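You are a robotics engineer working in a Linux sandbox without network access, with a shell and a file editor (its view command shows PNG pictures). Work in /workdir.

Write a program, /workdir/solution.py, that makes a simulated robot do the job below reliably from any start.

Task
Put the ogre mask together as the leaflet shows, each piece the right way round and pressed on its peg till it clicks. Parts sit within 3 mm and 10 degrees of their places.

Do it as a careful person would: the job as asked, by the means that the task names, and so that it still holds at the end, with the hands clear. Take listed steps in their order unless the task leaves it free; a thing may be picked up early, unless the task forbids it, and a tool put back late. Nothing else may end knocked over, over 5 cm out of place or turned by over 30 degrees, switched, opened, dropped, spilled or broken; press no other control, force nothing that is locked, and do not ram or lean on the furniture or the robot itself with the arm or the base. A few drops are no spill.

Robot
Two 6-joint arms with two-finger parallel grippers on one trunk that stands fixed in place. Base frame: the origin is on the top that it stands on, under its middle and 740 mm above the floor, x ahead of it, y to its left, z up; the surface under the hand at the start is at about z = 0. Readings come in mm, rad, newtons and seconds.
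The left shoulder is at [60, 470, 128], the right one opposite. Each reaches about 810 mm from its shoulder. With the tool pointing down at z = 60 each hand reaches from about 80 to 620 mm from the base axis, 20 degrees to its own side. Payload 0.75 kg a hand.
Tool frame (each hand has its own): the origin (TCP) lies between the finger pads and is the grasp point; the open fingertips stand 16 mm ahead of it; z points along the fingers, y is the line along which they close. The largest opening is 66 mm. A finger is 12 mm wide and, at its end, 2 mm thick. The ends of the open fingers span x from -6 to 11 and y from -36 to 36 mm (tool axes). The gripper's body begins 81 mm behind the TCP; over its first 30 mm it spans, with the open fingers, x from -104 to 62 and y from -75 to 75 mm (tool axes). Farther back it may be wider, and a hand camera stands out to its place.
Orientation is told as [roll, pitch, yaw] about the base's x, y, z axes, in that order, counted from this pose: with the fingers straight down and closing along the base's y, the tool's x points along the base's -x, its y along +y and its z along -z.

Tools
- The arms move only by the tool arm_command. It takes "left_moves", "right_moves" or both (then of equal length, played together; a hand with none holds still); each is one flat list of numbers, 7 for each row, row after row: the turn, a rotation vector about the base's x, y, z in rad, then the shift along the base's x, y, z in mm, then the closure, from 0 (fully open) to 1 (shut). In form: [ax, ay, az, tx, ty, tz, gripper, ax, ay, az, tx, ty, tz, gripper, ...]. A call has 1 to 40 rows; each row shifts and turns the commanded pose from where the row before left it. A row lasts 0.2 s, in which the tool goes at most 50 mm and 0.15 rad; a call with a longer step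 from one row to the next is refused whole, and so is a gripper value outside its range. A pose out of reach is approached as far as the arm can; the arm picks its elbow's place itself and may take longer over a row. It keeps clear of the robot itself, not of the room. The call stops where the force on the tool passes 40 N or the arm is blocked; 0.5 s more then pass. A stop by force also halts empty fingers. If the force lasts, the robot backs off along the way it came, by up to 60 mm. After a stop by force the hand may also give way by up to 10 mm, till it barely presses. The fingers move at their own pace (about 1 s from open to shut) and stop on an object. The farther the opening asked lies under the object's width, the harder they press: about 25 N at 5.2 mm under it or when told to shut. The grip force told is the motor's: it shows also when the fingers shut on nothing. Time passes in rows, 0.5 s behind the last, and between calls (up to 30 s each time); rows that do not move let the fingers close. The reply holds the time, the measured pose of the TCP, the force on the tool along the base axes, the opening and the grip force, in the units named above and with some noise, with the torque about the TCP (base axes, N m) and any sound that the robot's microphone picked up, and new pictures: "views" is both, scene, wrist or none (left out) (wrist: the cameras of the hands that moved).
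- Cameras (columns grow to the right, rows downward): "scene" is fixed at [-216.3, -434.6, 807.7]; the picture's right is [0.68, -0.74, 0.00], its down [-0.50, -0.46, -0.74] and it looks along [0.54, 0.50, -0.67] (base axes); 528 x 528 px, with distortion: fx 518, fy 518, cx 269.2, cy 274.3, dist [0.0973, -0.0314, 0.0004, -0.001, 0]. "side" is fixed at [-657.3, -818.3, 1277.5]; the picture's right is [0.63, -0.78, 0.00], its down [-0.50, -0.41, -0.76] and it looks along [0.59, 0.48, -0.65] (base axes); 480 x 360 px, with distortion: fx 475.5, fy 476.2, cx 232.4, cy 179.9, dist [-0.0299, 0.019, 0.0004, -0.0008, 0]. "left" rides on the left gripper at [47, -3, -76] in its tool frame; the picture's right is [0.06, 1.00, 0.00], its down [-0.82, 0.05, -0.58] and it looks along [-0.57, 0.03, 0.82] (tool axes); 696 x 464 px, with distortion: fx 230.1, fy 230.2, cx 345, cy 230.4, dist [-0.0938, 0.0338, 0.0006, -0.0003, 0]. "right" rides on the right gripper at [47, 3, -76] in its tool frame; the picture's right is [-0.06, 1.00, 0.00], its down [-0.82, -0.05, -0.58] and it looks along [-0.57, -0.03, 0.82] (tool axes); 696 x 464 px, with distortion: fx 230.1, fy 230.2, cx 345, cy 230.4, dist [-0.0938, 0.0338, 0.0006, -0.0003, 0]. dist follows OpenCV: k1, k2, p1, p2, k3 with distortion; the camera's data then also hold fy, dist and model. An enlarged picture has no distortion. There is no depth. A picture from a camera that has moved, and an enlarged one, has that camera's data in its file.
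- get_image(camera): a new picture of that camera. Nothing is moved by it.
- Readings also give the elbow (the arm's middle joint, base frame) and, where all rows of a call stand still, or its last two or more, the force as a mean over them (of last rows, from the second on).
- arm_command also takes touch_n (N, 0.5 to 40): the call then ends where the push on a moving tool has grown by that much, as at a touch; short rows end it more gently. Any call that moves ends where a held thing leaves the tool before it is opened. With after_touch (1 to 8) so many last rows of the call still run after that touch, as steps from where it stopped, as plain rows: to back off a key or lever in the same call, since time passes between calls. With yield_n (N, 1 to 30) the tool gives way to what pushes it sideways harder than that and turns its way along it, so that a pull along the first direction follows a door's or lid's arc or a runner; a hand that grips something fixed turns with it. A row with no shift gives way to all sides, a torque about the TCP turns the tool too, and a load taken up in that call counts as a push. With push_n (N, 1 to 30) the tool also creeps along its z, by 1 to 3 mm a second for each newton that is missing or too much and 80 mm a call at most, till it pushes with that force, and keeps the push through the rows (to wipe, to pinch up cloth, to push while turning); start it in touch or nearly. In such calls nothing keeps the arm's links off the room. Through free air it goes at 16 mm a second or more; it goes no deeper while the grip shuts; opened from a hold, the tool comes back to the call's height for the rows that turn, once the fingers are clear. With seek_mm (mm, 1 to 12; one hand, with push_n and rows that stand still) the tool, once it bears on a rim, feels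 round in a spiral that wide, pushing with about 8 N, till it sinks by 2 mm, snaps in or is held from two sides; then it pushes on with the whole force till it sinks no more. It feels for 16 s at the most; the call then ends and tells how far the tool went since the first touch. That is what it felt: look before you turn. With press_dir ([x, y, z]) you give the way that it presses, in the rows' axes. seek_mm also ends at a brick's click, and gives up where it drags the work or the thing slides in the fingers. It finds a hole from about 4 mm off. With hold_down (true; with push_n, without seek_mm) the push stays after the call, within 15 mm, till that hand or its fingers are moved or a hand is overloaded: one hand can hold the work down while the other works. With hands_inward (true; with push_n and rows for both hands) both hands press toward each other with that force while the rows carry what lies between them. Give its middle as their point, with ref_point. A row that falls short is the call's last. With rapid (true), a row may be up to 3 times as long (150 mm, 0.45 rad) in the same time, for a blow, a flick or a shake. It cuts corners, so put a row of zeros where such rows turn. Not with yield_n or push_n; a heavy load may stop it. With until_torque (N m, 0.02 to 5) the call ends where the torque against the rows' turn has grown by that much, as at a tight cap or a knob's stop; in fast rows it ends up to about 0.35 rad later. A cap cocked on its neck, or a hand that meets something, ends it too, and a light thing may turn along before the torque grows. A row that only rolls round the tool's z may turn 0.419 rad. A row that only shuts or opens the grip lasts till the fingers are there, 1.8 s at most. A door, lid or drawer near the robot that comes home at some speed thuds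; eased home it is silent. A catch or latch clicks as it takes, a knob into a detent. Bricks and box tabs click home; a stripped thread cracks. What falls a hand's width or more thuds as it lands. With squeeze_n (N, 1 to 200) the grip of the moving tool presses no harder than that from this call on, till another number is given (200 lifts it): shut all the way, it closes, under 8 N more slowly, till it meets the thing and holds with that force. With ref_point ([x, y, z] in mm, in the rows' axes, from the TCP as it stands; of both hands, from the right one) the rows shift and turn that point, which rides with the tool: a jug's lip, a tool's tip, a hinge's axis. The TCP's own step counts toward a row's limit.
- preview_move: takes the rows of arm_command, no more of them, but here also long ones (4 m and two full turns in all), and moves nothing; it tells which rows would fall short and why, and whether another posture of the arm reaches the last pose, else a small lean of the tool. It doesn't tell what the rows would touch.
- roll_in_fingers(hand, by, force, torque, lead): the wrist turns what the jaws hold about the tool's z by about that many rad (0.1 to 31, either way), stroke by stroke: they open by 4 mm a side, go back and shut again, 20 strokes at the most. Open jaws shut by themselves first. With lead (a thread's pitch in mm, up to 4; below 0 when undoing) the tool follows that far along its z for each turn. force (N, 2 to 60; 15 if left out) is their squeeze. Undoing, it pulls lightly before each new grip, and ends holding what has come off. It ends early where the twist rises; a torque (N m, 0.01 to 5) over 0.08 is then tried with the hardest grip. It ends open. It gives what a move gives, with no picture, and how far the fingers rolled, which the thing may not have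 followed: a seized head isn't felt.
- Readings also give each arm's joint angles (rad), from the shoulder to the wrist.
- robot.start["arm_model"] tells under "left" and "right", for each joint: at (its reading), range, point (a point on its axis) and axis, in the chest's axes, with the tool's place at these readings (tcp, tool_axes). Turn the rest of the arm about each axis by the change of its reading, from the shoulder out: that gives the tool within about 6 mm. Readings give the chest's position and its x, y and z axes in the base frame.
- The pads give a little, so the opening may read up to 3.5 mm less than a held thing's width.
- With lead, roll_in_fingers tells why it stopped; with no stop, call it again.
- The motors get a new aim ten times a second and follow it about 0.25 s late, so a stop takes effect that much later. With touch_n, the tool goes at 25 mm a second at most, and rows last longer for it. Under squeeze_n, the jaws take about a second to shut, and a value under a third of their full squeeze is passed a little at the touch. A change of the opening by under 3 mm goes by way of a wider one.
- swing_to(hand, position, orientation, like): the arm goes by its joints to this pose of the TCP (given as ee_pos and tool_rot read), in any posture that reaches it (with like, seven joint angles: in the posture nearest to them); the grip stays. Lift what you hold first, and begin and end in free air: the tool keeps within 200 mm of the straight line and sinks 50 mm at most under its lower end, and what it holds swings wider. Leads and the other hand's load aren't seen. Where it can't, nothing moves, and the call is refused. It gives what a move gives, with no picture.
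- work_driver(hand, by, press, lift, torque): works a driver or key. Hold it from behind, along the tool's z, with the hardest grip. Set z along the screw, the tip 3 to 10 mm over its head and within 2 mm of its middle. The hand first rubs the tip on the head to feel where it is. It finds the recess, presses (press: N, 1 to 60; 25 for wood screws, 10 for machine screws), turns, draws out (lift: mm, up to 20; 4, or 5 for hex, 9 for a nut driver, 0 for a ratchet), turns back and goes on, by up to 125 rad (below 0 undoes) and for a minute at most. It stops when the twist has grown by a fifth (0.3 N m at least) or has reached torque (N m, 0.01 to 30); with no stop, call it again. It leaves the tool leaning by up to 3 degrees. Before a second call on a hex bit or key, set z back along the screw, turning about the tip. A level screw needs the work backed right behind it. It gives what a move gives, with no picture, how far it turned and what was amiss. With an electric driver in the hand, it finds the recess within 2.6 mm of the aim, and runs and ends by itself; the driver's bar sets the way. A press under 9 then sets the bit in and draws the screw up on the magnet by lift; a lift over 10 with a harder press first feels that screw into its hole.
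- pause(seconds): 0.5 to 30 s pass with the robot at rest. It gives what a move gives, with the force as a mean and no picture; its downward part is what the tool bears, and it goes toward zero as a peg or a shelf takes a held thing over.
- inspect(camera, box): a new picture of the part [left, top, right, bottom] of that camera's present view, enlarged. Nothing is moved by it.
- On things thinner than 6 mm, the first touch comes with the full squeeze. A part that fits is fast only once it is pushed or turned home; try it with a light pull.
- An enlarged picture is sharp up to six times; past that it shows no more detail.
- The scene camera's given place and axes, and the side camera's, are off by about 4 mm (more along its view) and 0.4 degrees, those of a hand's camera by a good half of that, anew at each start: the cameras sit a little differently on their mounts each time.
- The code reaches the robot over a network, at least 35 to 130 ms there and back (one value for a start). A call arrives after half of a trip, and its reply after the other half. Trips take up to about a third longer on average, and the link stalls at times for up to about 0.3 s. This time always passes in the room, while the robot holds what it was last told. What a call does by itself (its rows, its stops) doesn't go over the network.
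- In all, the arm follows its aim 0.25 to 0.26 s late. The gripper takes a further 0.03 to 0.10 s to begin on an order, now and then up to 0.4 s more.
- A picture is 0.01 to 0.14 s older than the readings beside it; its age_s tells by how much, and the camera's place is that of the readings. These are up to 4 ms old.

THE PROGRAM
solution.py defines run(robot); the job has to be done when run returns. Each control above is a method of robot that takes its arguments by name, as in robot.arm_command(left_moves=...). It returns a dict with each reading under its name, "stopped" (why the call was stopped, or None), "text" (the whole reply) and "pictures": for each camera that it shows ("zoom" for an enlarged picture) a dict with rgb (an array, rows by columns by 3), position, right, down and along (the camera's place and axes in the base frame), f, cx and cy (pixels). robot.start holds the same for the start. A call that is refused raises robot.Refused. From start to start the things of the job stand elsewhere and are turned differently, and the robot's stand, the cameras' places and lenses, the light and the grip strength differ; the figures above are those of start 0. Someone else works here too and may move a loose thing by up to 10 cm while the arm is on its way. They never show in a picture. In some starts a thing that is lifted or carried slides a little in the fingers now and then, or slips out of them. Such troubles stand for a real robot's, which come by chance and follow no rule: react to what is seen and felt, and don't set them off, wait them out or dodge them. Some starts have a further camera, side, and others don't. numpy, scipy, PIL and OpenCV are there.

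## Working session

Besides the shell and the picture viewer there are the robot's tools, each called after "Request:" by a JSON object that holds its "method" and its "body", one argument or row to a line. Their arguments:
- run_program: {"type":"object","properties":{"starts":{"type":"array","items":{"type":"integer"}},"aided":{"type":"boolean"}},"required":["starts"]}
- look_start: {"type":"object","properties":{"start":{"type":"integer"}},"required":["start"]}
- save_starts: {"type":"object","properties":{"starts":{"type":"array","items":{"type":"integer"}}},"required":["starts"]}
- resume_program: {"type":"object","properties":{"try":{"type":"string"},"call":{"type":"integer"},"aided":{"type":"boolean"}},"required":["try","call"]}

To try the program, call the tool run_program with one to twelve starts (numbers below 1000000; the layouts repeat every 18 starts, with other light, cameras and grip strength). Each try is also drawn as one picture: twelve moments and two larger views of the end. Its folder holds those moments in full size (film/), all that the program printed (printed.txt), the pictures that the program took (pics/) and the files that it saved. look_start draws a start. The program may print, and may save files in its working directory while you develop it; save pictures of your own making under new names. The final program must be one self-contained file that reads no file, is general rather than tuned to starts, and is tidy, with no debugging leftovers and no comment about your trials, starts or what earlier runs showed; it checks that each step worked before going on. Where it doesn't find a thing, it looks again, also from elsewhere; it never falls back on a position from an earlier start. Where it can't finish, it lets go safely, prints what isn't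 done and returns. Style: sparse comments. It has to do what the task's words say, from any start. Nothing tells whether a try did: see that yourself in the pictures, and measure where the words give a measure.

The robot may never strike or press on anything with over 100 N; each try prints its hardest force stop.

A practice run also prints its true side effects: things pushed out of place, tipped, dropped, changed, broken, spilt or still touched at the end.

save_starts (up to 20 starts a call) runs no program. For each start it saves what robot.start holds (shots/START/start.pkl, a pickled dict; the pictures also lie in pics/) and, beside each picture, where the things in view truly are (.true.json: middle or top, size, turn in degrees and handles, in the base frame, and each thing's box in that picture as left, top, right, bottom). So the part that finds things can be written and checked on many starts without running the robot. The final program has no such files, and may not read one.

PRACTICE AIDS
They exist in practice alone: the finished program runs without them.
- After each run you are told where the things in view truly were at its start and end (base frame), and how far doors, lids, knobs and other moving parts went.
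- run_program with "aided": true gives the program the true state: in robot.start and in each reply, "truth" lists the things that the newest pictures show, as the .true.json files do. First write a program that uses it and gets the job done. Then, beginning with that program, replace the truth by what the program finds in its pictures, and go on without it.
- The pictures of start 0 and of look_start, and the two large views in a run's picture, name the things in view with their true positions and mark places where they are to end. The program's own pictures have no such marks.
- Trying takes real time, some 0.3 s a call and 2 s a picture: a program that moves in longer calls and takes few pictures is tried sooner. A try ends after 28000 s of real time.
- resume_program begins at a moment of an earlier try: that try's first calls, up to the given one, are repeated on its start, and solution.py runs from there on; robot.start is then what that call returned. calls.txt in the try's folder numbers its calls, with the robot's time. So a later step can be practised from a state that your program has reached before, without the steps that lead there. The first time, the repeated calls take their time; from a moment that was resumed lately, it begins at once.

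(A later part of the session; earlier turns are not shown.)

```bash
cd /workdir; cat src/h_job.py
```

```text
# ---------------------------------------------------------------- the job

# The leaflet's order, with each socket's place on the mask.
STEPS = [('nose', (0, 0, 0)), ('eye', (34.1, 26, 0)), ('eye', (-34.1, 26, 0)), ('diadem', (0, 87.9, 0)),
         ('eyebrow', (36, 57, 0)), ('eyebrow', (-36, 57, 0)), ('mouth', (0, -72.1, 0)), ('moustache', (0, -38, 0)),
         ('ear ornament', (89.8, 8, EAR_LEVEL)), ('ear ornament', (-89.8, 8, EAR_LEVEL)), ('jewel', (0, 90.9, 15))]

# Each piece's width, and the (x, y, z, yaw) at which the fingertips hold it so that they
# clear the pieces that are on the mask by then.
GRASPS = {'nose': (52, [(0, 2.3, 6, 0)]), 'eye': (30, [(0, 0, 3.5, 0)]), 'diadem': (45, [(0, 9.4, 5.5, 0)]),
          'eyebrow': (15.6, [(0, 1.7, 7.5, 0)]), 'mouth': (26.5, [(0, -1.5, 6, 0)]),
          'moustache': (20.5, [(28, -2.2, 7, -0.06), (-28, -2.2, 7, np.pi + 0.06)]),
          'ear ornament': (25.4, [(0, 0, 12, np.pi / 2)]), 'jewel': (20, [(0, 0, 3, 0)])}

# These leave the fingers no room at their seats: they are let go on the peg and then pressed.
CRAMPED = ('moustache', 'ear ornament')

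PARKING = {'left': flat(270, 350, 230, -0.5), 'right': flat(300, -350, 200, 0.4)}
TABLE = (0, 760, -340, 480)

# Where the cameras look over the table: (arm, x, y, distance, yaw).
STATIONS = [('left', 340, 170, 360, -1.57), ('left', 340, 20, 360, -1.57), ('left', 360, 320, 360, -1.57),
            ('left', 160, 190, 300, -0.3), ('left', 560, 240, 300, 0), ('right', 170, -70, 300, 0.3),
            ('right', 420, -60, 300, 0.3), ('left', 360, 230, 300, 0), ('right', 280, -250, 300, 1.57),
            ('right', 250, 60, 300, 1.57), ('left', 200, 330, 280, -2.2), ('left', 560, 380, 280, -0.8)]

FINE = [(1.1, 5), (0.7, 4), (0.45, 3)]


class Scene:
    """What is known of the mask and the pieces, and the ways of looking at them."""

    def __init__(self, robot):
        self.belief = Belief()
        self.arms = {side: Arm(robot, side, self.belief) for side in PARKING}
        self.mask, self.loose, self.mounted = None, [], []

    def travel(self, arm, target):
        """Moves a hand over everything on the table, once the other one is out of the way."""
        for other in self.arms.values():
            if other is not arm:
                self.park(other)
        way = np.linspace(arm.grip()[:2, 3], target[:2, 3], 20)
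        over_mask = self.mask is None or norm(way - self.mask.place()[:2, 3]).min() < 150
        arm.travel(target, (75 if over_mask else 45) - arm.hold[2, 3])

    def park(self, arm):
        if not arm.parked:
            arm.travel(PARKING[arm.side], 110)
            arm.parked = True

    def look_at(self, arm, point, distance, yaw):
        """Brings a point into the part of the camera's view that the fingers leave free."""
        def aimed(turn, pitch):
            m = flat(*point, yaw + turn) @ pose(turn=(0, pitch, 0)) @ pose((44.6 - 0.2 * distance, 0, distance - 92))
            return arm.effort(m, 0) + 3 * abs(turn), m

        effort, target = min((aimed(turn, pitch) for turn in (0, -0.4, 0.4, -0.9, 0.9)
                              for pitch in (0, -0.25, -0.5, -0.7)), key=lambda option: option[0])
        if effort < np.inf:
            self.travel(arm, target)
        return effort < np.inf

    def cover_mounted(self, view, mask, but=None):
        """The pixels that the mounted pieces may hide of the mask, or of one of them."""
        hidden = view.blank()
        for entry in self.mounted:
            name, seat = entry
            if but is None or (entry is not but and seat[2, 3] + PIECES[name].top > but[1][2, 3] + 1):
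                view.cover_piece(hidden, PIECES[name], mask @ seat)
        return widen(hidden, 2)

    def fit_mask(self, view, guess, hidden, slack, steps):
        """Fits the mask together with the pieces that are on it."""
        bodies = [(MASK, np.eye(4), hidden | peg_cover(view, guess) | self.cover_mounted(view, guess))]
        bodies += [(PIECES[entry[0]], entry[1], hidden | self.cover_mounted(view, guess, entry))
                   for entry in self.mounted]
        return fit_bodies(bodies, view, guess, slack, steps)

    def search_mask(self, arm, view):
        """Finds the mask anywhere in a picture."""
        hidden = arm.cover(view)
        plan = Plan(view, arm.eye(), hidden, (-50, 620, -420, 280), FACE_Z, 4.0)
        best = Fit(None)
        for half in (0, np.pi):
            _, x, y, yaw = plan.match(MASK, np.array([285, -70]), 230, half + np.arange(15) * np.pi / 15)
            fit = Fit(inv(arm.eye()) @ flat(x, y, FACE_Z, yaw))
            for steps in ([(3, 6), (2, 5), (1.3, 5)], [(1.3, 5), (0.9, 4), (0.7, 3)]):
                fit = self.fit_mask(view, fit.place, hidden, [20, 20, 20, 0.1, 0.1, 0.1], steps)
            best = max(best, fit, key=lambda f: f.share)
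        if best.share < 0.55 or best.count < 80:
            return False
        if self.mask is None or norm(twist(inv(arm.eye() @ best.place) @ self.mask.place())[5:]) > 0.3:
            seen = arm.eye() @ best.place
            self.mask = Thing(self.belief, 'mask', flat(*seen[:2, 3], FACE_Z, yaw_of(seen)), 60)
        return self.mask.learn(arm, best)

    def see_mask(self, arm, view):
        """Finds the mask in a picture, near where it is believed to be."""
        fit = self.fit_mask(view, inv(arm.eye()) @ self.mask.place(), arm.cover(view),
                            [5, 5, 4, 0.02, 0.02, 0.04], FINE + [(0.4, 3)])
        return fit.share > 0.6 and fit.count > 60 and self.mask.learn(arm, fit)

    def find_mask(self):
        arm = self.arms['right']
        for x, y, yaw in ((280, -100, 1.0), (280, -100, 0), (300, 30, 1.5), (280, -230, 1.5), (180, -100, 2.2)):
            if self.look_at(arm, (x, y, FACE_Z), 330, yaw) and self.search_mask(arm, arm.picture()):
                return
        raise Setback('the mask is not to be seen')

    def calibrate(self):
        """Learns each arm's errors by looking at the mask from several sides."""
        for arm in self.arms.values():
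            self.park(arm)
            arm.find_fingers()
        self.find_mask()
        for side, yaws in (('right', (2.2, 0, 1.2)), ('left', (-1.2, -2, -0.4))):
            arm, seen = self.arms[side], 0
            for yaw in yaws:
                if self.look_at(arm, self.mask.place()[:3, 3], 230, yaw):
                    if seen or self.search_mask(arm, arm.picture()):
                        view = arm.picture(carry(self.mask.place(), MASK.corners()), 10)
                        seen += self.see_mask(arm, view) or self.search_mask(arm, view)
                    if not arm.knows_fingers:
                        arm.find_fingers()
            check(seen, 'the %s camera cannot make out the mask' % side)

    def fit_piece(self, arm, view, name, place):
        return fit_model(PIECES[name], view, inv(arm.eye()) @ place, arm.cover(view), [6, 6, 3, 0.02, 0.02, 0.15], FINE)

    def spot_pieces(self, arm, view):
        """Adds the pieces on the table that a picture shows and that aren't known yet."""
        known, camera = view.blank(), inv(arm.eye())
        for thing in self.loose:
            view.cover_piece(known, thing.model, camera @ thing.place())
        for outline, top in ((MASK.outline, 0), (oblong(0, 10, 109, 40), EAR_LEVEL)):
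            solid = np.vstack([np.c_[outline, np.full(len(outline), z)] for z in (top, -FACE_Z)])
            view.cover(known, carry(camera @ self.mask.place(), solid))
        known |= self.cover_mounted(view, camera @ self.mask.place())
        plan = Plan(view, arm.eye(), arm.cover(view) | widen(known, 3), TABLE, 10, 2.0)
        for middle, reach, colours in plan.blobs():
            if middle[0] < 25 or clearance(np.r_[middle, 0]) < 0:
                continue
            guesses = [(name, flat(x, y, 0, yaw)) for score, x, y, yaw, name
                       in plan.identify(middle, reach, colours)[:3] if score > 0.15]
            if guesses:
                close = arm.picture(np.vstack([carry(place, PIECES[name].corners()) for name, place in guesses]), 8)
                fit, name, place = max(((self.fit_piece(arm, close, *guess), *guess) for guess in guesses),
                                       key=lambda result: result[0].share)
                piece = Thing(self.belief, name, place, 20)
                if fit.share > 0.56 and fit.count > 25 and piece.learn(arm, fit):
                    self.loose = [other for other in self.loose
                                  if norm(other.place()[:2, 3] - piece.place()[:2, 3]) > 16] + [piece]

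    def survey(self, enough):
        """Looks over the table from one place after another, till enough is found."""
        for side, x, y, distance, yaw in STATIONS:
            if enough():
                break
            arm = self.arms[side]
            if self.look_at(arm, (x, y, 0), distance, yaw):
                self.spot_pieces(arm, arm.picture())

    def count(self, name):
        return sum(piece.name == name for piece in self.loose)

    def see_piece(self, arm, piece, roughly):
        """Makes sure of a piece's place. If it has gone, looks round for it."""
        place, model = piece.place(), piece.model
        view = arm.picture() if roughly else arm.picture(carry(place, model.corners()), 12)
        if roughly:
            x, y = place[:2, 3]
            plan = Plan(view, arm.eye(), arm.cover(view), (x - 120, x + 120, y - 120, y + 120), 10, 1.5)
            turns = np.linspace(-0.24, 0.24, 5) if model.period else np.zeros(1)
            _, x, y, yaw = plan.match(model, place[:2, 3], 25, yaw_of(place) + turns)
            place = flat(x, y, 0, yaw)
        fit = self.fit_piece(arm, view, piece.name, place)
        if not (fit.share > 0.52 and fit.count > 20 and piece.learn(arm, fit)):
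            self.loose.remove(piece)
            self.look_round(arm, piece.place()[:2, 3])
            raise Setback('the %s is not where it was' % piece.name)

    def look_round(self, arm, point):
        if self.look_at(arm, (*point, 0), 300, yaw_of(arm.grip())):
            self.spot_pieces(arm, arm.picture())

    def obstacles(self, but=None):
        """A tree of points of all that lies on the table."""
        face = np.vstack([size * np.vstack([MASK.rim[::4], oval(0, 10, 109, 50, 60)]) for size in (0.3, 0.55, 0.8, 1)])
        points = [carry(self.mask.place(), np.c_[face, 0 * face[:, 0]])]
        points += [carry(piece.place(), piece.model.rings()[0, ::4]) for piece in self.loose if piece is not but]
        return cKDTree(np.vstack(points)[:, :2])


def opening(name):
    return min(GRASPS[name][0] + 17, 66)


def footprint(name, grasp):
    """Points of a piece's frame that the open fingers take up, up to the height of a piece."""
    reach = opening(name) / 2
    return carry(grasp, [(x, side * (reach + y), z) for side in (1, -1) for x in (-7, 7) for y, z in ((0, 0), (10, 15))])


def crowding(room):
    return (np.maximum(0, 14 - room) / 5) ** 2


def symmetries(model):
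    return np.arange(0, 6.2, model.period or np.pi / 6)


class Job(Scene):
    """The left hand brings far pieces within the right hand's reach; that one mounts them."""

    def __init__(self, robot):
        super().__init__(robot)
        self.misses, self.unheard = [], 0

    def pick_effort(self, arm, name, place, grasp, obstacles):
        target = place @ grasp
        room = obstacles.query(carry(place, footprint(name, grasp))[:, :2])[0].min()
        missed = sum(side == arm.side and norm(gap(m, target) * (1, 1, 1, 60, 60, 60)) < 12 for side, m in self.misses)
        return arm.effort(target) + crowding(room) + 2 * missed

    def mounting_grasps(self, name, seat):
        """The (effort, grasp) with which the right hand could bring a piece to its seat."""
        turns = (0, np.pi) if PIECES[name].period else (0, np.pi, 0.45, np.pi - 0.45, -0.45, np.pi + 0.45)
        turns = (0,) if name == 'moustache' else turns  # its socket has to be on the camera's side
        grasps = [flat(x, y, z, yaw + turn) for x, y, z, yaw in GRASPS[name][1] for turn in turns]
        options = [(self.arms['right'].effort(self.mask.place() @ seat @ grasp), grasp) for grasp in grasps]
        return [option for option in options if option[0] < np.inf]

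    def plan_mounting(self, name, place, grasps, obstacles):
        """The least effort with which the right hand picks a piece up for mounting, the turn
        by which the piece's frame is to be taken, and the grasp."""
        options = [(effort + self.pick_effort(self.arms['right'], name, place @ flat(0, 0, 0, turn), grasp, obstacles),
                    turn, grasp) for effort, grasp in sorted(grasps, key=lambda option: option[0])[:4 if PIECES[name].period else 1]
                   for turn in symmetries(PIECES[name])]
        return min(options, key=lambda option: option[0], default=(np.inf, 0, None))

    def carrying_grasps(self, arm, piece, obstacles):
        """The (effort, grasp) with which a hand could move a piece, leaning if it has to."""
        width, [(_, y, z, yaw), *_] = GRASPS[piece.name]
        round_one, options = not piece.model.period, []
        for turn in np.arange(0, 6.2, np.pi / 6 if round_one else np.pi):
            for pitch in (0, 0.2, -0.2, 0.4, -0.4, 0.55, -0.55):
                for roll in (0,) if round_one else (0, 0.17, -0.17, 0.33, -0.33):
                    height = max(min(z, 5), 2 + abs(np.sin(roll)) * (width / 2 + 4))
                    grasp = flat(0, y, height, yaw + turn) @ pose(turn=(roll, pitch, 0))
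                    effort = self.pick_effort(arm, piece.name, piece.place(), grasp, obstacles)
                    options.append((effort + abs(roll) * width / 3, grasp))
        return sorted([option for option in options if option[0] < np.inf], key=lambda option: option[0])

    def free_place(self, arm, name, start, grasp, grasps, obstacles):
        """The (effort, place) at which a hand can best leave a piece for the right one."""
        model, right = PIECES[name], self.arms['right']
        xy = np.dstack(np.meshgrid(np.arange(90, 460, 12), np.arange(-330, 130, 12))).reshape(-1, 2)
        xy = xy[norm(xy - right.points[0, :2]) < 565]
        outline = np.vstack([model.rings()[0, ::6], footprint(name, grasp), footprint(name, grasps[0][1])])
        options = []
        for turn in (0, -0.5, 0.5, -1.1, 1.1):
            turned = flat(0, 0, 0, yaw_of(start) + turn)
            points = carry(turned, outline) * (1, 1, 0) + np.c_[xy, 0 * xy[:, 0]][:, None]
            room = np.minimum(obstacles.query(points[..., :2])[0], clearance(points) - 25).min(1)
            wrist = np.c_[xy, np.full(len(xy), HOVER + 12)] + carry(turned @ grasp, (0, 0, 216))
            stretch = norm(wrist - arm.points[1])
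            cost = (crowding(room - 12) + 0.5 * abs(turn) + norm(xy - start[:2, 3]) / 400
                    + np.maximum(0, np.maximum(stretch - 20, norm(xy - right.points[0, :2])) - 540) / 25
                    + np.maximum(0, 150 - norm(xy)) / 40 + 100 * (stretch > 592) + 100 * (room < 4))
            for i in np.argsort(cost)[:8:4]:
                place = flat(*xy[i], 0) @ turned
                if cost[i] < 100:
                    effort = arm.effort(place @ grasp) + self.plan_mounting(name, place, grasps, obstacles)[0]
                    options.append((cost[i] + effort, place))
        return min(options, key=lambda option: option[0], default=(np.inf, None))

    def pick(self, arm, piece, grasp):
        width = GRASPS[piece.name][0]
        self.misses.append((arm.side, piece.place() @ grasp))
        self.travel(arm, lifted(piece.place() @ grasp, HOVER))
        arm.set_width(opening(piece.name))
        self.see_piece(arm, piece, True)
        arm.go(lifted(piece.place() @ grasp, 27), 15)
        self.see_piece(arm, piece, False)
        check(arm.descend(piece.place() @ grasp, 1.2) < 3, 'the fingers came down on something')
        hold = inv(arm.grip()) @ piece.place()
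        arm.set_width(0)
        piece.unsettle(5)
        check(abs(arm.width - width) < 2 + 0.15 * width, 'the fingers missed the %s' % piece.name)
        self.loose.remove(piece)
        self.misses.pop()
        arm.held, arm.hold = piece.name, pose((0, -(hold @ grasp)[1, 3], 0)) @ hold
        arm.go(lifted(arm.grip(), 25), 15)
        arm.see_held()

    def put_down(self, arm, place):
        name = arm.held
        self.travel(arm, lifted(place, 25) @ inv(arm.hold))
        arm.see_held()
        check(arm.descend(lifted(place, -1), 3, 1.5) < 7, 'the %s came down on something' % name)
        place = arm.grip() @ arm.hold
        self.loose.append(Thing(self.belief, name, flat(*place[:2, 3], 0, yaw_of(place)), 5))
        arm.let_go(opening(name) - 5)
        arm.go(lifted(arm.grip(), 45), 15)

    def bring_near(self, piece, grasps):
        """Moves a piece to where the right hand can take it well; False if there is no such way."""
        obstacles = self.obstacles(piece)
        for arm in self.arms.values():
            best = np.inf, None, None
            for effort, grasp in self.carrying_grasps(arm, piece, obstacles)[:8]:
                if effort + 2.5 < best[0]:
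                    further, place = self.free_place(arm, piece.name, piece.place(), grasp, grasps, obstacles)
                    best = min(best, (effort + further, grasp, place), key=lambda option: option[0])
            if best[0] < np.inf:
                self.pick(arm, piece, best[1])
                self.put_down(arm, best[2])
                return True
        return False

    def fetch(self, name, seat):
        """Ends with a piece of this kind in the right hand, and gives the grasp."""
        self.survey(lambda: self.count(name))
        check(self.count(name), 'no %s is to be seen' % name)
        grasps = self.mounting_grasps(name, seat)
        check(grasps, 'the peg for the %s is out of reach' % name)
        plan = lambda piece: self.plan_mounting(name, piece.place(), grasps, self.obstacles(piece))
        pieces = sorted([piece for piece in self.loose if piece.name == name], key=lambda piece: piece.place()[1, 3])
        piece, (effort, turn, grasp) = min(zip(pieces, map(plan, pieces)), key=lambda option: option[1][0])
        if effort > 5 and self.bring_near(piece, grasps):
            piece = self.loose[-1]
            effort, turn, grasp = plan(piece)
        check(effort < np.inf, 'the %s is out of reach' % name)
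        self.belief.x[piece.slots[2]] += turn
        self.pick(self.arms['right'], piece, grasp)
        return grasp

    def see_both(self, arm):
        """Measures the held piece and the mask in one picture; False if the mask has gone."""
        aside = np.clip(0.5 * (inv(arm.grip()) @ self.mask.place())[1, 3], -35, 35)
        view = arm.picture(carry(arm.grip(), [(-75, aside - 60, -20), (75, aside + 60, -20), (-75, aside + 60, -20)]))
        arm.see_held(view)
        return self.see_mask(arm, view)

    def line_up(self, arm, seat, grasp):
        """Brings the held piece just above its peg."""
        goal = lambda height: lifted(self.mask.place() @ seat, height)
        for _ in range(4):
            slid = twist(arm.hold @ grasp)
            check(abs(slid[0]) < 6 and abs(slid[2]) < 4 and norm(slid[3:5]) < 0.24, 'the piece has slid in the fingers')
            if abs(arm.error(goal(25))[:3] / (6, 6, 18)).max() > 1:
                self.travel(arm, goal(45) @ inv(arm.hold))
                if not self.see_both(arm):
                    self.find_mask()
                    continue
                arm.go(goal(24) @ inv(arm.hold), 15)
            arm.descend(goal(PEG_HEIGHT + 5), 1.2, 1.5)
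            if not self.see_both(arm):
                self.find_mask()
            elif norm(arm.error(goal(PEG_HEIGHT + 5))[:3]) < 5:
                return
        raise Setback('the piece cannot be brought over its peg')

    def latched(self):
        """How many pieces have clicked home and not come loose again."""
        return sum(arm.snaps - arm.pops for arm in self.arms.values()) + self.unheard

    def slip_on(self, arm, name, seat, grasp):
        """Ends with the held piece on its peg."""
        before = self.latched()
        for shift in [(0, 0), (0, 0), (0, 0), (0.9, 0), (-0.9, 0), (0, 0.9), (0, -0.9)]:
            self.line_up(arm, seat, grasp)
            target = self.mask.place() @ seat @ pose((*shift, 0))
            arm.descend(lifted(target, PEG_HEIGHT + 2.5), 1.0)
            arm.push(target, 3.2 if name in CRAMPED else -3)
            self.mask.unsettle(1.5)
            if self.latched() > before:
                self.see_both(arm)
                return
            if self.see_both(arm) and norm(arm.error(self.mask.place() @ seat)[:3]) < 4.7:
                return
            arm.go(lifted(arm.grip(), 8 + max(0, 8 + arm.error(target)[2])), 10)
            if self.latched() > before:
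                arm.descend(target, 3)
                return
        raise Setback('the %s does not go on its peg' % name)

    def press(self, arm, name, seat):
        """Presses a piece that sits on its peg with the shut fingertips."""
        top = PIECES[name].height(np.zeros((1, 1, 2)))[0, 0]
        if name == 'diadem':
            top += PIECES['jewel'].top if len(self.mounted) == len(STEPS) else PEG_HEIGHT
        point = (0, {'moustache': -2, 'diadem': 3}.get(name, 0), top)
        spot = lambda turn: self.mask.place() @ seat @ flat(*point, turn)
        now = yaw_of(inv(self.mask.place() @ seat) @ arm.grip())
        turn = min(now + np.arange(-3, 4) * np.pi / 4, key=lambda turn: arm.effort(spot(turn)) + 2 * abs(turn - now))
        self.travel(arm, lifted(spot(turn), 30))
        arm.set_width(0)
        check(self.see_mask(arm, arm.picture()), 'the mask is not where it was')
        arm.descend(lifted(spot(turn), 5), 1.0, 1.5)
        arm.push(spot(turn), -4)
        self.mask.unsettle(2)
        arm.go(lifted(arm.grip(), 45), 15)

    def offset(self, arm, view, entry):
        """How far a mounted piece in a picture is shifted and turned from its seat; None if it isn't seen."""
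        name, seat = entry
        mask = inv(arm.eye()) @ self.mask.place()
        hidden = arm.cover(view) | self.cover_mounted(view, mask, entry)
        lean = 0.003 if name == 'jewel' else 0.05
        fit = fit_model(PIECES[name], view, mask @ seat, hidden, [3, 3, 2, lean, lean, 0.15], FINE)
        return twist(inv(mask @ seat) @ fit.place) if fit.share > 0.5 and fit.count > 15 else None

    def look_at_seat(self, arm, entry):
        view = arm.picture(carry(self.mask.place() @ entry[1], oval(0, 0, 70, n=8) @ np.eye(2, 3)))
        if not self.see_mask(arm, view):
            self.find_mask()
            view = arm.picture(carry(self.mask.place(), MASK.corners()))
        return self.offset(arm, view, entry)

    def secure(self):
        """Presses the newest piece, and then those nearest to it, till no click is missing."""
        newest = self.mounted[-1]
        for name, seat in [newest] + sorted(self.mounted, key=lambda entry: norm(entry[1][:3, 3] - newest[1][:3, 3])):
            if self.latched() < len(self.mounted):
                self.press(self.arms['right'], name, seat)
        self.unheard += len(self.mounted) - self.latched()

    def mount(self, name, seat, grasp):
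        arm = self.arms['right']
        self.slip_on(arm, name, seat, grasp)
        arm.let_go(arm.width + 4)
        arm.go(lifted(arm.grip(), 50), 12)
        offset = self.look_at_seat(arm, (name, seat))
        check(offset is not None or self.latched() > len(self.mounted), 'the %s has come off' % name)
        self.mounted.append((name, seat if offset is None else seat @ flat(0, 0, 0, offset[5])))

    def recover(self):
        """Ends with both hands empty and raised."""
        for arm in self.arms.values():
            if arm.held and arm.width > 6:
                grasp = inv(arm.hold)
                grasps = [(0, grasp)]
                _, place = self.free_place(arm, arm.held, arm.grip() @ arm.hold, grasp, grasps, self.obstacles())
                check(place is not None, 'there is no room to put the %s down' % arm.held)
                self.put_down(arm, place)
            elif arm.held:
                point = arm.grip()[:2, 3]
                arm.let_go(66)
                self.look_round(arm, point)
            elif arm.grip()[2, 3] < 70:
                arm.set_width(max(arm.width + 6, 66 * (1 - arm.closure)))
                arm.drive(arm.rise(arm.grip(), 80), 15)

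    def persist(self, work, tries):
        """Does a piece of work, beginning again after a setback. Gives the last trouble, if any."""
        trouble = None
        for _ in range(tries):
            try:
                if trouble:
                    self.recover()
                return work()
            except Setback as setback:
                trouble = setback
        return trouble

    def prepare(self):
        self.calibrate()
        names = [name for name, _ in STEPS]
        self.survey(lambda: all(self.count(name) >= names.count(name) for name in PIECES))

    def do_step(self, name, seat):
        self.mount(name, seat, self.fetch(name, seat))

    def finish(self):
        for arm in self.arms.values():
            self.park(arm)


def run(robot):
    job = Job(robot)
    trouble = job.persist(job.prepare, 3)
    for name, socket in STEPS:
        trouble = trouble or job.persist(lambda: job.do_step(name, pose(socket)), 8) or job.persist(job.secure, 3)
    job.persist(job.recover, 2)
    job.persist(job.finish, 3)
    if trouble:
        print('Not done: %s (%s).' % (', '.join(name for name, _ in STEPS[len(job.mounted):]), trouble))
    else:
        print('The mask is put together.')
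```

```bash
cd /workdir; cat src/e_arm.py src/f_belief.py src/g_hand.py
```

```text
# ---------------------------------------------------------------- arms

GRIP = pose((2.4, 0, 16), (0, np.pi, 0))
JOINTS = [0, 1, 3, 4, 5, 6]
PLAY = np.array([0.002, 0.011, 0.006, 0.001, 0.0015, 0.0015])
SAG = np.array([0, -0.013, -0.007, 0, -0.002, 0])


class Chain:
    """An arm's kinematics. Poses are those of the grip: its origin lies between the
    fingertips, its z points up the fingers and they close along its y."""

    def __init__(self, start, side):
        model = start['arm_model'][side]
        chest = pose(start['chest position'])
        self.home = np.array(model['at'])[JOINTS]
        self.limits = np.array(model['range'])[JOINTS]
        self.limits[4, 0] = 0.3  # nearer to straight, the wrist may flip over
        self.points = carry(chest, model['point'])[JOINTS]
        self.axes = unit(np.array(model['axis'])[JOINTS])
        axes = Rotation.from_matrix(np.transpose(model['tool_axes']))
        self.rest = chest @ pose(model['tcp'], axes.as_rotvec()) @ GRIP

    def links(self, q):
        """The grip's pose, and a point on each joint's axis with its direction."""
        m, points, axes = np.eye(4), [], []
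        for point, axis, angle in zip(self.points, self.axes, q - self.home):
            points.append(carry(m, point))
            axes.append(m[:3, :3] @ axis)
            step = pose(turn=axis * angle)
            step[:3, 3] = point - step[:3, :3] @ point
            m = m @ step
        return m @ self.rest, np.array(points), np.array(axes)

    def place(self, q):
        return self.links(q)[0]

    def refine(self, q, target, rounds=20):
        """The joint angles near q that give the pose, and whether they do."""
        scale = np.array([1, 1, 1, 200, 200, 200.0])
        for _ in range(rounds):
            place, points, axes = self.links(q)
            error = gap(place, target) * scale
            if norm(error) < 0.01:
                break
            slope = np.hstack([np.cross(axes, place[:3, 3] - points), axes]) * scale
            step = np.linalg.solve(slope @ slope.T + 20 * np.eye(6), slope @ error)
            q = q + step / max(1, abs(step).max() / 0.5)
        return q, norm(error) < 0.3

    def solve(self, target):
        """The joint angles for a pose, elbow up; None if it is out of comfortable reach."""
        wrist = carry(target, (0, 0, 216))
        if norm(wrist - self.points[1]) > 597:
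            return None
        q = np.array([self.home[0], 0.1, 1.3, 0, 1.7, 0])
        bearing = lambda point: np.arctan2(*(point - self.points[0])[1::-1])
        q[0] += self.axes[0, 2] * wrap(bearing(wrist) - bearing(self.points[4]))
        place, _, axes = self.links(q)
        q[5] = wrap(yaw_of(target) - yaw_of(place)) * np.sign(axes[5, 2])
        q, found = self.refine(q, target)
        q[5] = wrap(q[5])
        inside = (q > self.limits[:, 0] + 0.08).all() and (q < self.limits[:, 1] - 0.08).all()
        return q if found and inside else None


def read_grip(reply, side):
    turn = Rotation.from_euler('xyz', reply[side + '_tool_rot']) * Rotation.from_rotvec((0, np.pi, 0))
    return pose(reply[side + '_ee_pos'], turn.as_rotvec()) @ GRIP


class Drive(Chain):
    """Moves an arm by its readings. A joint comes to rest short of its `aim` by its
    sag and by the play that friction leaves it, so both are added to every command."""

    def __init__(self, robot, side):
        super().__init__(robot.start, side)
        self.robot, self.side = robot, side
        self.closure, self.snaps, self.pops = 0.0, 0, 0
        self.sag, self.free_sag = SAG.copy(), SAG.copy()
        self.note(robot.start)
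        self.aim = self.q + SAG

    def note(self, reply):
        self.q = self.refine(np.array(reply[self.side + '_joint angles'])[JOINTS], read_grip(reply, self.side), 3)[0]
        self.width = reply[self.side + '_grip_width']
        self.load = reply[self.side + '_ft_force'][2]
        heard = str(reply.get('heard'))
        self.snaps += heard.count('snap') + heard.count('click')
        self.pops += heard.count('pop')

    def send(self, aims):
        """Commands one row for each set of angles."""
        for first in range(0, len(aims), 40):
            poses = [self.place(q) @ inv(GRIP) for q in [self.aim, *aims[first:first + 40]]]
            rows = [gap(a, b) for a, b in zip(poses, poses[1:])]
            moves = [float(v) for row in rows for v in (*row[3:], *row[:3], self.closure)]
            reply = self.robot.arm_command(**{self.side + '_moves': moves})
            self.note(reply)
            if reply['stopped'] or 'out of reach' in reply['text']:
                self.aim, self.sag = self.q, SAG.copy()
                raise Setback(reply['stopped'] or 'the arm fell short')
            self.aim = aims[first:first + 40][-1]

    def line(self, goal, pace):
        """The angles along a straight line to the goal, eased at both ends."""
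        first, last = self.place(self.q), self.place(goal)
        spin = wrap(yaw_of(last) - yaw_of(first))
        by_joints = (goal - self.q) @ self.links((self.q + goal) / 2)[2][:, 2]
        spin += 2 * np.pi * round((by_joints - spin) / (2 * np.pi))
        lean = lean_of(last) - lean_of(first)
        shift = last[:3, 3] - first[:3, 3]
        count = int(np.ceil(1.5 * max(norm(shift) / pace, (abs(spin) + norm(lean)) / 0.13, 0.1)))
        t = np.linspace(0, 1, count + 1)[1:]
        path = [self.q]
        for s in t * t * (3 - 2 * t):
            m = pose(first[:3, 3] + s * shift, lean_of(first) + s * lean) @ flat(0, 0, 0, yaw_of(first) + s * spin)
            path.append(self.refine(path[-1], m)[0])

    def follow(self, aims, slack, trust):
        """Sends the aims, and learns the sag of the joints that moved."""
        before = self.q
        self.send([*aims, aims[-1]])
        self.sag += trust * (abs(self.q - before) > 0.002) * (self.aim - self.q - slack - self.sag)

    def drive(self, goal, pace=40):
        path = self.line(goal, pace)
        slack = self.aim - self.q - self.sag
        for change in np.diff(path, axis=0):
            slack = np.clip(slack + change, -PLAY, PLAY)
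        leads = np.linspace(self.aim - self.q, self.sag + slack, len(path))
        self.follow((path + leads)[1:], slack, 0.5)
        self.free_sag = self.sag.copy()

    def step(self, change, rows=1):
        """A short move of the joints. One that stuck last time is led further."""
        slack, way = self.aim - self.q - self.sag, np.sign(change)
        slack = np.where(way, way * np.maximum(way * slack, PLAY), np.clip(slack, -PLAY - 0.002, PLAY + 0.002))
        aims = np.linspace(self.q, self.q + change, rows + 1)[1:] + self.sag + slack
        self.follow(aims, way * PLAY, 0.4 * abs(way))

    def relax(self):
        """Takes the push off whatever the hand touches."""
        self.sag = self.free_sag.copy()
        self.send([self.q + self.sag] * 2)


class Belief:
    """A Kalman filter over the arms' errors and the places of the things."""

    def __init__(self):
        self.x, self.cov = np.zeros(0), np.zeros((0, 0))

    def add(self, values, spread):
        self.x = np.r_[self.x, values]
        self.cov = block_diag(self.cov, np.diag(np.square(spread)))
        return np.arange(len(self.x) - len(values), len(self.x))

    def loosen(self, slots, spread, keep=1.0):
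        self.x[slots] *= keep
        self.cov[slots] *= keep
        self.cov[:, slots] *= keep
        self.cov[slots, slots] += np.square(spread)

    def linear(self, function, slots):
        """A function of the state: its value and its slope."""
        value = function(self.x)
        slope = np.zeros((len(value), len(self.x)))
        for slot in slots:
            x = self.x.copy()
            x[slot] += 1e-4
            slope[:, slot] = (function(x) - value) / 1e-4
        return value, slope

    def update(self, misfit, slots, firmness, doubt):
        """Draws `misfit` toward zero, unless it is too large to believe. `doubt` is the
        covariance of what the measurement's own firmness leaves out."""
        eye, before = np.eye(len(doubt)), self.x
        for _ in range(2):
            value, slope = self.linear(misfit, slots)
            value = value + slope @ (before - self.x)
            weight = np.linalg.solve(eye + firmness @ (doubt + slope @ self.cov @ slope.T), firmness)
            gain = self.cov @ slope.T @ weight
            self.x = before - gain @ value
        if value @ weight @ value > 36:
            self.x = before
            return False
        self.cov = self.cov - gain @ slope @ self.cov
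        self.cov = (self.cov + self.cov.T) / 2
        return True


class Thing:
    """Something that lies level, at a place that the belief holds."""

    def __init__(self, belief, name, place, spread):
        self.belief, self.name, self.z = belief, name, place[2, 3]
        self.model = PIECES.get(name, MASK)
        self.slots = belief.add([*place[:2, 3], yaw_of(place)], [spread, spread, spread / 60])

    def place(self, x=None):
        x, y, yaw = (self.belief.x if x is None else x)[self.slots]
        return flat(x, y, self.z, yaw)

    def unsettle(self, spread):
        self.belief.loosen(self.slots, [spread, spread, spread / 100])

    def learn(self, arm, fit):
        """Takes in a fit. One that disagrees with the belief means that the thing has moved."""
        ray = np.r_[inv(fit.place)[:3, 3], 0, 0, 0]
        if self.model is MASK:
            doubt = np.diag(np.square([0.3, 0.3, 0.4, 0.003, 0.003, 0.0015])) + np.outer(ray, ray) * 0.002 ** 2
        else:
            doubt = np.diag(np.square([0.5, 0.5, 1, 0.05, 0.05, 0.02])) + np.outer(ray, ray) * 0.015 ** 2
        misfit = lambda x: twist(inv(arm.eye(x) @ fit.place) @ self.place(x))
        for _ in range(2):
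            if self.belief.update(misfit, np.r_[arm.slots, self.slots], fit.firmness, doubt):
                return True
            self.unsettle(60)
        return False


JOINT_ERROR = np.radians([1, 0.7, 0.7, 3.5, 3.5, 3])
BASE_ERROR = np.array([8.0, 8.0, 2.0])
MOUNT_ERROR = np.array([2, 2, 2, 0.004, 0.004, 0.004])
LOCAL_ERROR = np.array([0.8, 0.8, 0.8, 0.003, 0.003, 0.003])
STIFFNESS = np.array([200, 500, 420, 40, 70, 20]) * 1000.0
FINGER_SHAPE = np.array([(0, y * side, z) for side in (1, -1) for y, z in ((25, 5), (55, 50))], float)
HAND_SHAPE = np.array([(x, y * side, z) for z in (95, 128) for side in (1, -1) for x, y in (
    (22, 75), (-22, 75), (0, 45), (-62, 22), (-35, 22), (60, 22), (106, 15))], float)
HOVER = 60


def clearance(points):
    """How far points are from the robot's pole and bases, the leaflet and the room's sides."""
    x, y, z = np.moveaxis(points, -1, 0)
    pole = np.hypot(x + 0.35 * np.maximum(z - 70, 0), y) - np.interp(z, [35, 100], [47, 24])
    bases = np.maximum(np.hypot(x - 60, abs(y) - 470) - np.interp(z, [25, 60], [115, 70]), z - 190)
    leaflet = np.max([0.88 * (505 + 0.16 * y + 0.53 * z - x), y - 105, z - 275], 0)
    sides = np.minimum(770 - x, np.maximum(200 - x, 555 - y))
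    return np.min([pole, bases, leaflet, sides], 0)


class Arm(Drive):
    """An arm whose true pose is estimated. Its errors are offsets of the joints and of its
    base, the seat of its camera, and a small rest that changes as it moves."""

    def __init__(self, robot, side, belief):
        self.belief = belief
        self.slots = belief.add(np.zeros(21), np.r_[JOINT_ERROR, BASE_ERROR, MOUNT_ERROR, LOCAL_ERROR])
        self.q = np.zeros(6)
        super().__init__(robot, side)
        self.lens = View(robot.start['pictures'][side])
        self.mount = inv(self.place(self.q)) @ self.lens.read
        self.knows_fingers = self.parked = False
        self.held, self.hold, self.free_load = None, np.eye(4), 3.0

    def note(self, reply):
        before = self.q
        super().note(reply)
        self.first_view = None
        keep = np.exp(-norm(self.q - before) / 0.6 - 0.01)
        self.belief.loosen(self.slots[15:], LOCAL_ERROR * np.sqrt(1 - keep ** 2), keep)

    def errors(self, x=None):
        return (self.belief.x if x is None else x)[self.slots]

    def grip(self, x=None):
        e = self.errors(x)
        m = self.place(self.q + e[:6])
        return pose(m[:3, 3] + e[6:9] + e[15:18], e[18:]) @ pose(-m[:3, 3]) @ m

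    def camera(self, x=None):
        """The camera's pose in the grip's frame."""
        e = self.errors(x)
        return self.mount @ pose(e[9:12], e[12:15])

    def eye(self, x=None):
        return self.grip(x) @ self.camera(x)

    def angles(self, target):
        """The readings at which the grip would truly be at a pose, or None."""
        e = self.errors()
        q = self.solve(pose(target[:3, 3] - e[6:9] - e[15:18], -e[18:]) @ pose(-target[:3, 3]) @ target)
        return None if q is None else q - e[:6]

    def effort(self, target, rise=HOVER + 12):
        """How awkward a pose is; infinite if the arm can't take it and rise from it."""
        if self.angles(lifted(target, rise)) is None:
            return np.inf
        q = self.angles(target)
        if q is None:
            return np.inf
        shape = np.vstack([FINGER_SHAPE, HAND_SHAPE])
        room = min(clearance(carry(target, shape)).min(), clearance(carry(self.place(q), shape)).min() + 5,
                   carry(target, HAND_SHAPE)[:, 2].min() - 25)
        if room < 0:
            return np.inf
        roll = abs(q[5])
        return 0.3 * roll + 4 * max(0, roll - 2.6) + 3 * norm(lean_of(target)) + (max(0, 30 - room) / 12) ** 2

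    def go(self, target, pace=40):
        q = self.angles(target)
        check(q is not None, 'a place is out of reach')
        self.drive(q, pace)

    def rise(self, target, height):
        """The angles for a pose that is raised to a height, or as far toward it as the arm reaches."""
        for lift in np.linspace(max(0, height - target[2, 3]), 0, 8):
            q = self.angles(lifted(target, lift))
            if q is not None:
                return q
        return None

    def in_the_open(self, q):
        """The angles that bring the hand far enough from the pole and the leaflet to turn."""
        m = start = self.place(q)
        for _ in range(8):
            if clearance(carry(m, (0, 0, 100))) > 125:
                break
            m = pose(np.r_[20 * unit((300, 100) - m[:2, 3]), 0]) @ m
        if m is start:
            return q
        moved, found = self.refine(q, m)
        return np.r_[moved[:5], q[5]] if found else q

    def travel(self, target, height):
        """Goes up, across with the fingertips at least at that height, and down to a pose."""
        self.parked = False
        goal, up = self.angles(target), self.rise(self.grip(), height)
        check(goal is not None, 'a place is out of reach')
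        up = self.q if up is None or abs(up[5] - self.q[5]) > 1 else up
        over = self.rise(target, height)
        route = [up, over]
        if abs(over[5] - up[5]) > 0.6:
            route = [up, self.in_the_open(up), self.in_the_open(over), over]
        for q in route + [goal]:
            if abs(q - self.q).max() > 0.015:
                self.drive(q, 30 if self.held else 45)

    def slope(self, point):
        """How a point of the room that rides with the grip shifts and turns with each joint."""
        _, points, axes = self.links(self.q + self.errors()[:6])
        return np.hstack([np.cross(axes, point - points), axes])

    def correct(self, error, point, fine):
        """Takes out a small error at a point. The stickier joints stay still where they can,
        at the price of a slight lean."""
        weights = np.array([1, 1, 1, 15, 15, 60])
        slope, free = self.slope(point) * weights, np.ones(6, bool)
        least = {1: 0.04 if fine else 0.01, 0: 0.015 if fine else 0.005, 2: 0.002, 3: 0.0012, 4: 0.0012, 5: 0.005}
        change = np.linalg.solve(slope.T, error * weights)
        for joint, limit in least.items():
            if abs(change[joint]) < limit:
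                free[joint], change[joint] = False, 0
                change[free] = np.linalg.lstsq(slope[free].T, error * weights, rcond=None)[0]
        self.step(change, 1 + int(max(norm(error[:3]) / 5, norm(error[3:]) / 0.08)))

    def error(self, target):
        """The shift and turn that would bring the grip, or what it holds, to a pose."""
        return gap(self.grip() @ self.hold, target)

    def advance(self, error, fine):
        """One correcting step; False if it was meant to go down and mostly didn't."""
        before = (self.grip() @ self.hold)[:3, 3]
        self.correct(error, before, fine)
        sunk = before[2] - (self.grip() @ self.hold)[2, 3]
        if error[2] < -2.5 and sunk > -0.7 * error[2]:
            self.free_load = max(self.load, (self.free_load + self.load) / 2)
        return error[2] >= 0 or sunk > -0.4 * error[2]

    def descend(self, target, within, level=1.0):
        """Comes down in short steps till the grip, or what it holds, is at a pose or touches
        something. Gives the height that is left."""
        for _ in range(30):
            error = self.error(target)
            height, off = -error[2], norm(error[:2])
            if abs(height) < level and off < within and abs(error[5]) < 0.015 * max(1, within):
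                break
            if abs(height) < level or (height > 0 and off > 2 * within + 0.4 * height):
                error[2] = 0
            elif height > 3:
                error[2] = -max(0.6 * height, 3)
            if not self.advance(error, abs(height) < 8) and self.load > self.free_load + 6:
                self.relax()
                break
            within *= 1.02
        return -self.error(target)[2]

    def push(self, target, floor):
        """Goes down a peg till it clicks, sticks, or is `floor` above the pose."""
        snaps, within, sinking = self.snaps, 0.55, True
        for _ in range(45):
            error = self.error(target)
            height, force = -error[2], self.load - self.free_load
            if self.snaps > snaps or height < floor or (not sinking and force > (4 if height > 5 else 20)):
                break
            if not sinking and force > 4:
                self.bear_down(3)
                continue
            if height > PEG_HEIGHT + 0.8 and norm(error[:2]) > within:
                error[2], within = 0, 1.05 * within
            else:
                error[2] = -1.7
            sinking = self.advance(error, True)
        self.relax()

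    def bear_down(self, force):
        """Adds about so many newtons straight down at the grip, or at what it holds."""
        aim = self.aim - force * self.slope((self.grip() @ self.hold)[:3, 3])[:, 2] / STIFFNESS
        self.send([aim, aim])

    def set_width(self, width):
        closure = float(np.clip(1 - width / 66, 0, 1))
        if abs(closure - self.closure) > 0.01:
            self.closure = closure
            self.send([self.aim])

    def let_go(self, width):
        self.held, self.hold = None, np.eye(4)
        self.set_width(width)

    def picture(self, points=None, margin=0):
        """A picture, enlarged to these points of the room if some are given."""
        if points is None:
            view = View(self.robot.get_image(camera=self.side)['pictures'][self.side])
        else:
            seen = carry(inv(self.eye()), points)
            uv = np.clip(self.lens.pixel(seen), 0, self.lens.size)
            low, high = uv.min(0), uv.max(0)
            half = (high - low) / 2 + margin * self.lens.f / max(seen[:, 2].mean(), 30)
            half = self.lens.size / 2 * np.clip((2 * half / self.lens.size).max(), 1 / 6, 1)
            centre = np.clip((low + high) / 2, half, self.lens.size - half)
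            box = [int(v) for v in np.r_[centre - half, centre + half]]
            view = View(self.robot.inspect(camera=self.side, box=box)['pictures']['zoom'])
        self.first_view = self.first_view or (self.place(self.q), view.read)
        place, read = self.first_view  # the arm may creep while it stands
        self.q = self.refine(self.q, view.read @ inv(read) @ place, 3)[0]
        return view

    def cover(self, view):
        """The pixels that the fingers and what they hold may hide."""
        hidden = finger_cover(view, inv(self.camera()), self.width)
        if self.held:
            view.cover_piece(hidden, PIECES[self.held], inv(self.camera()) @ self.hold)
        return widen(hidden, 2)

    def find_fingers(self):
        """Learns the camera's seat from the open fingertips."""
        view = self.picture(carry(self.grip(), [(0, -48, 10), (0, 48, 10)]))
        fit = fit_model(self.width, view, inv(self.camera()), view.blank(), [4, 4, 4, 1e-3, 1e-3, 1e-3],
                        [(1.2, 5), (0.6, 4), (0.3, 3)])
        self.knows_fingers = fit.share > 0.7 and self.belief.update(
            lambda x: (self.camera(x) @ fit.place)[:3, 3], self.slots, fit.firmness[:3, :3], 0.04 * np.eye(3))

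    def see_held(self, view=None):
        """Finds how the piece sits in the fingers; it may have slid or swung."""
        check(self.width > 6, 'the piece is not in the fingers')
        model = PIECES[self.held]
        view = view or self.picture(carry(self.grip() @ self.hold, model.corners()), 8)
        hidden = finger_cover(view, inv(self.camera()), self.width)

        swings = self.held != 'jewel'  # that one looks the same however it leans

        def trial(slide):
            fit = fit_bodies([(model, slide @ self.hold, hidden)], view, inv(self.camera()),
                             [3, 1, 2, 0.012, 0.12 if swings else 0.003, 0.05], [(0.8, 5), (0.5, 4), (0.5, 4), (0.3, 3)])
            return fit.share, self.camera() @ fit.place @ slide @ self.hold

        share, hold = trial(np.eye(4))
        if share < 0.65:
            slides = [pose((x, 0, z), (0, swing, 0)) for x in (-8, -4, 0, 4, 8) for z in (-3, 0)
                      for swing in ((-0.25, 0, 0.25) if swings else (0,))]
            other = max(map(trial, slides), key=lambda result: result[0])
            share, hold = other if other[0] > share + 0.08 else (share, hold)
        check(share > 0.45, 'the piece sits oddly in the fingers')
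        self.hold = hold
```

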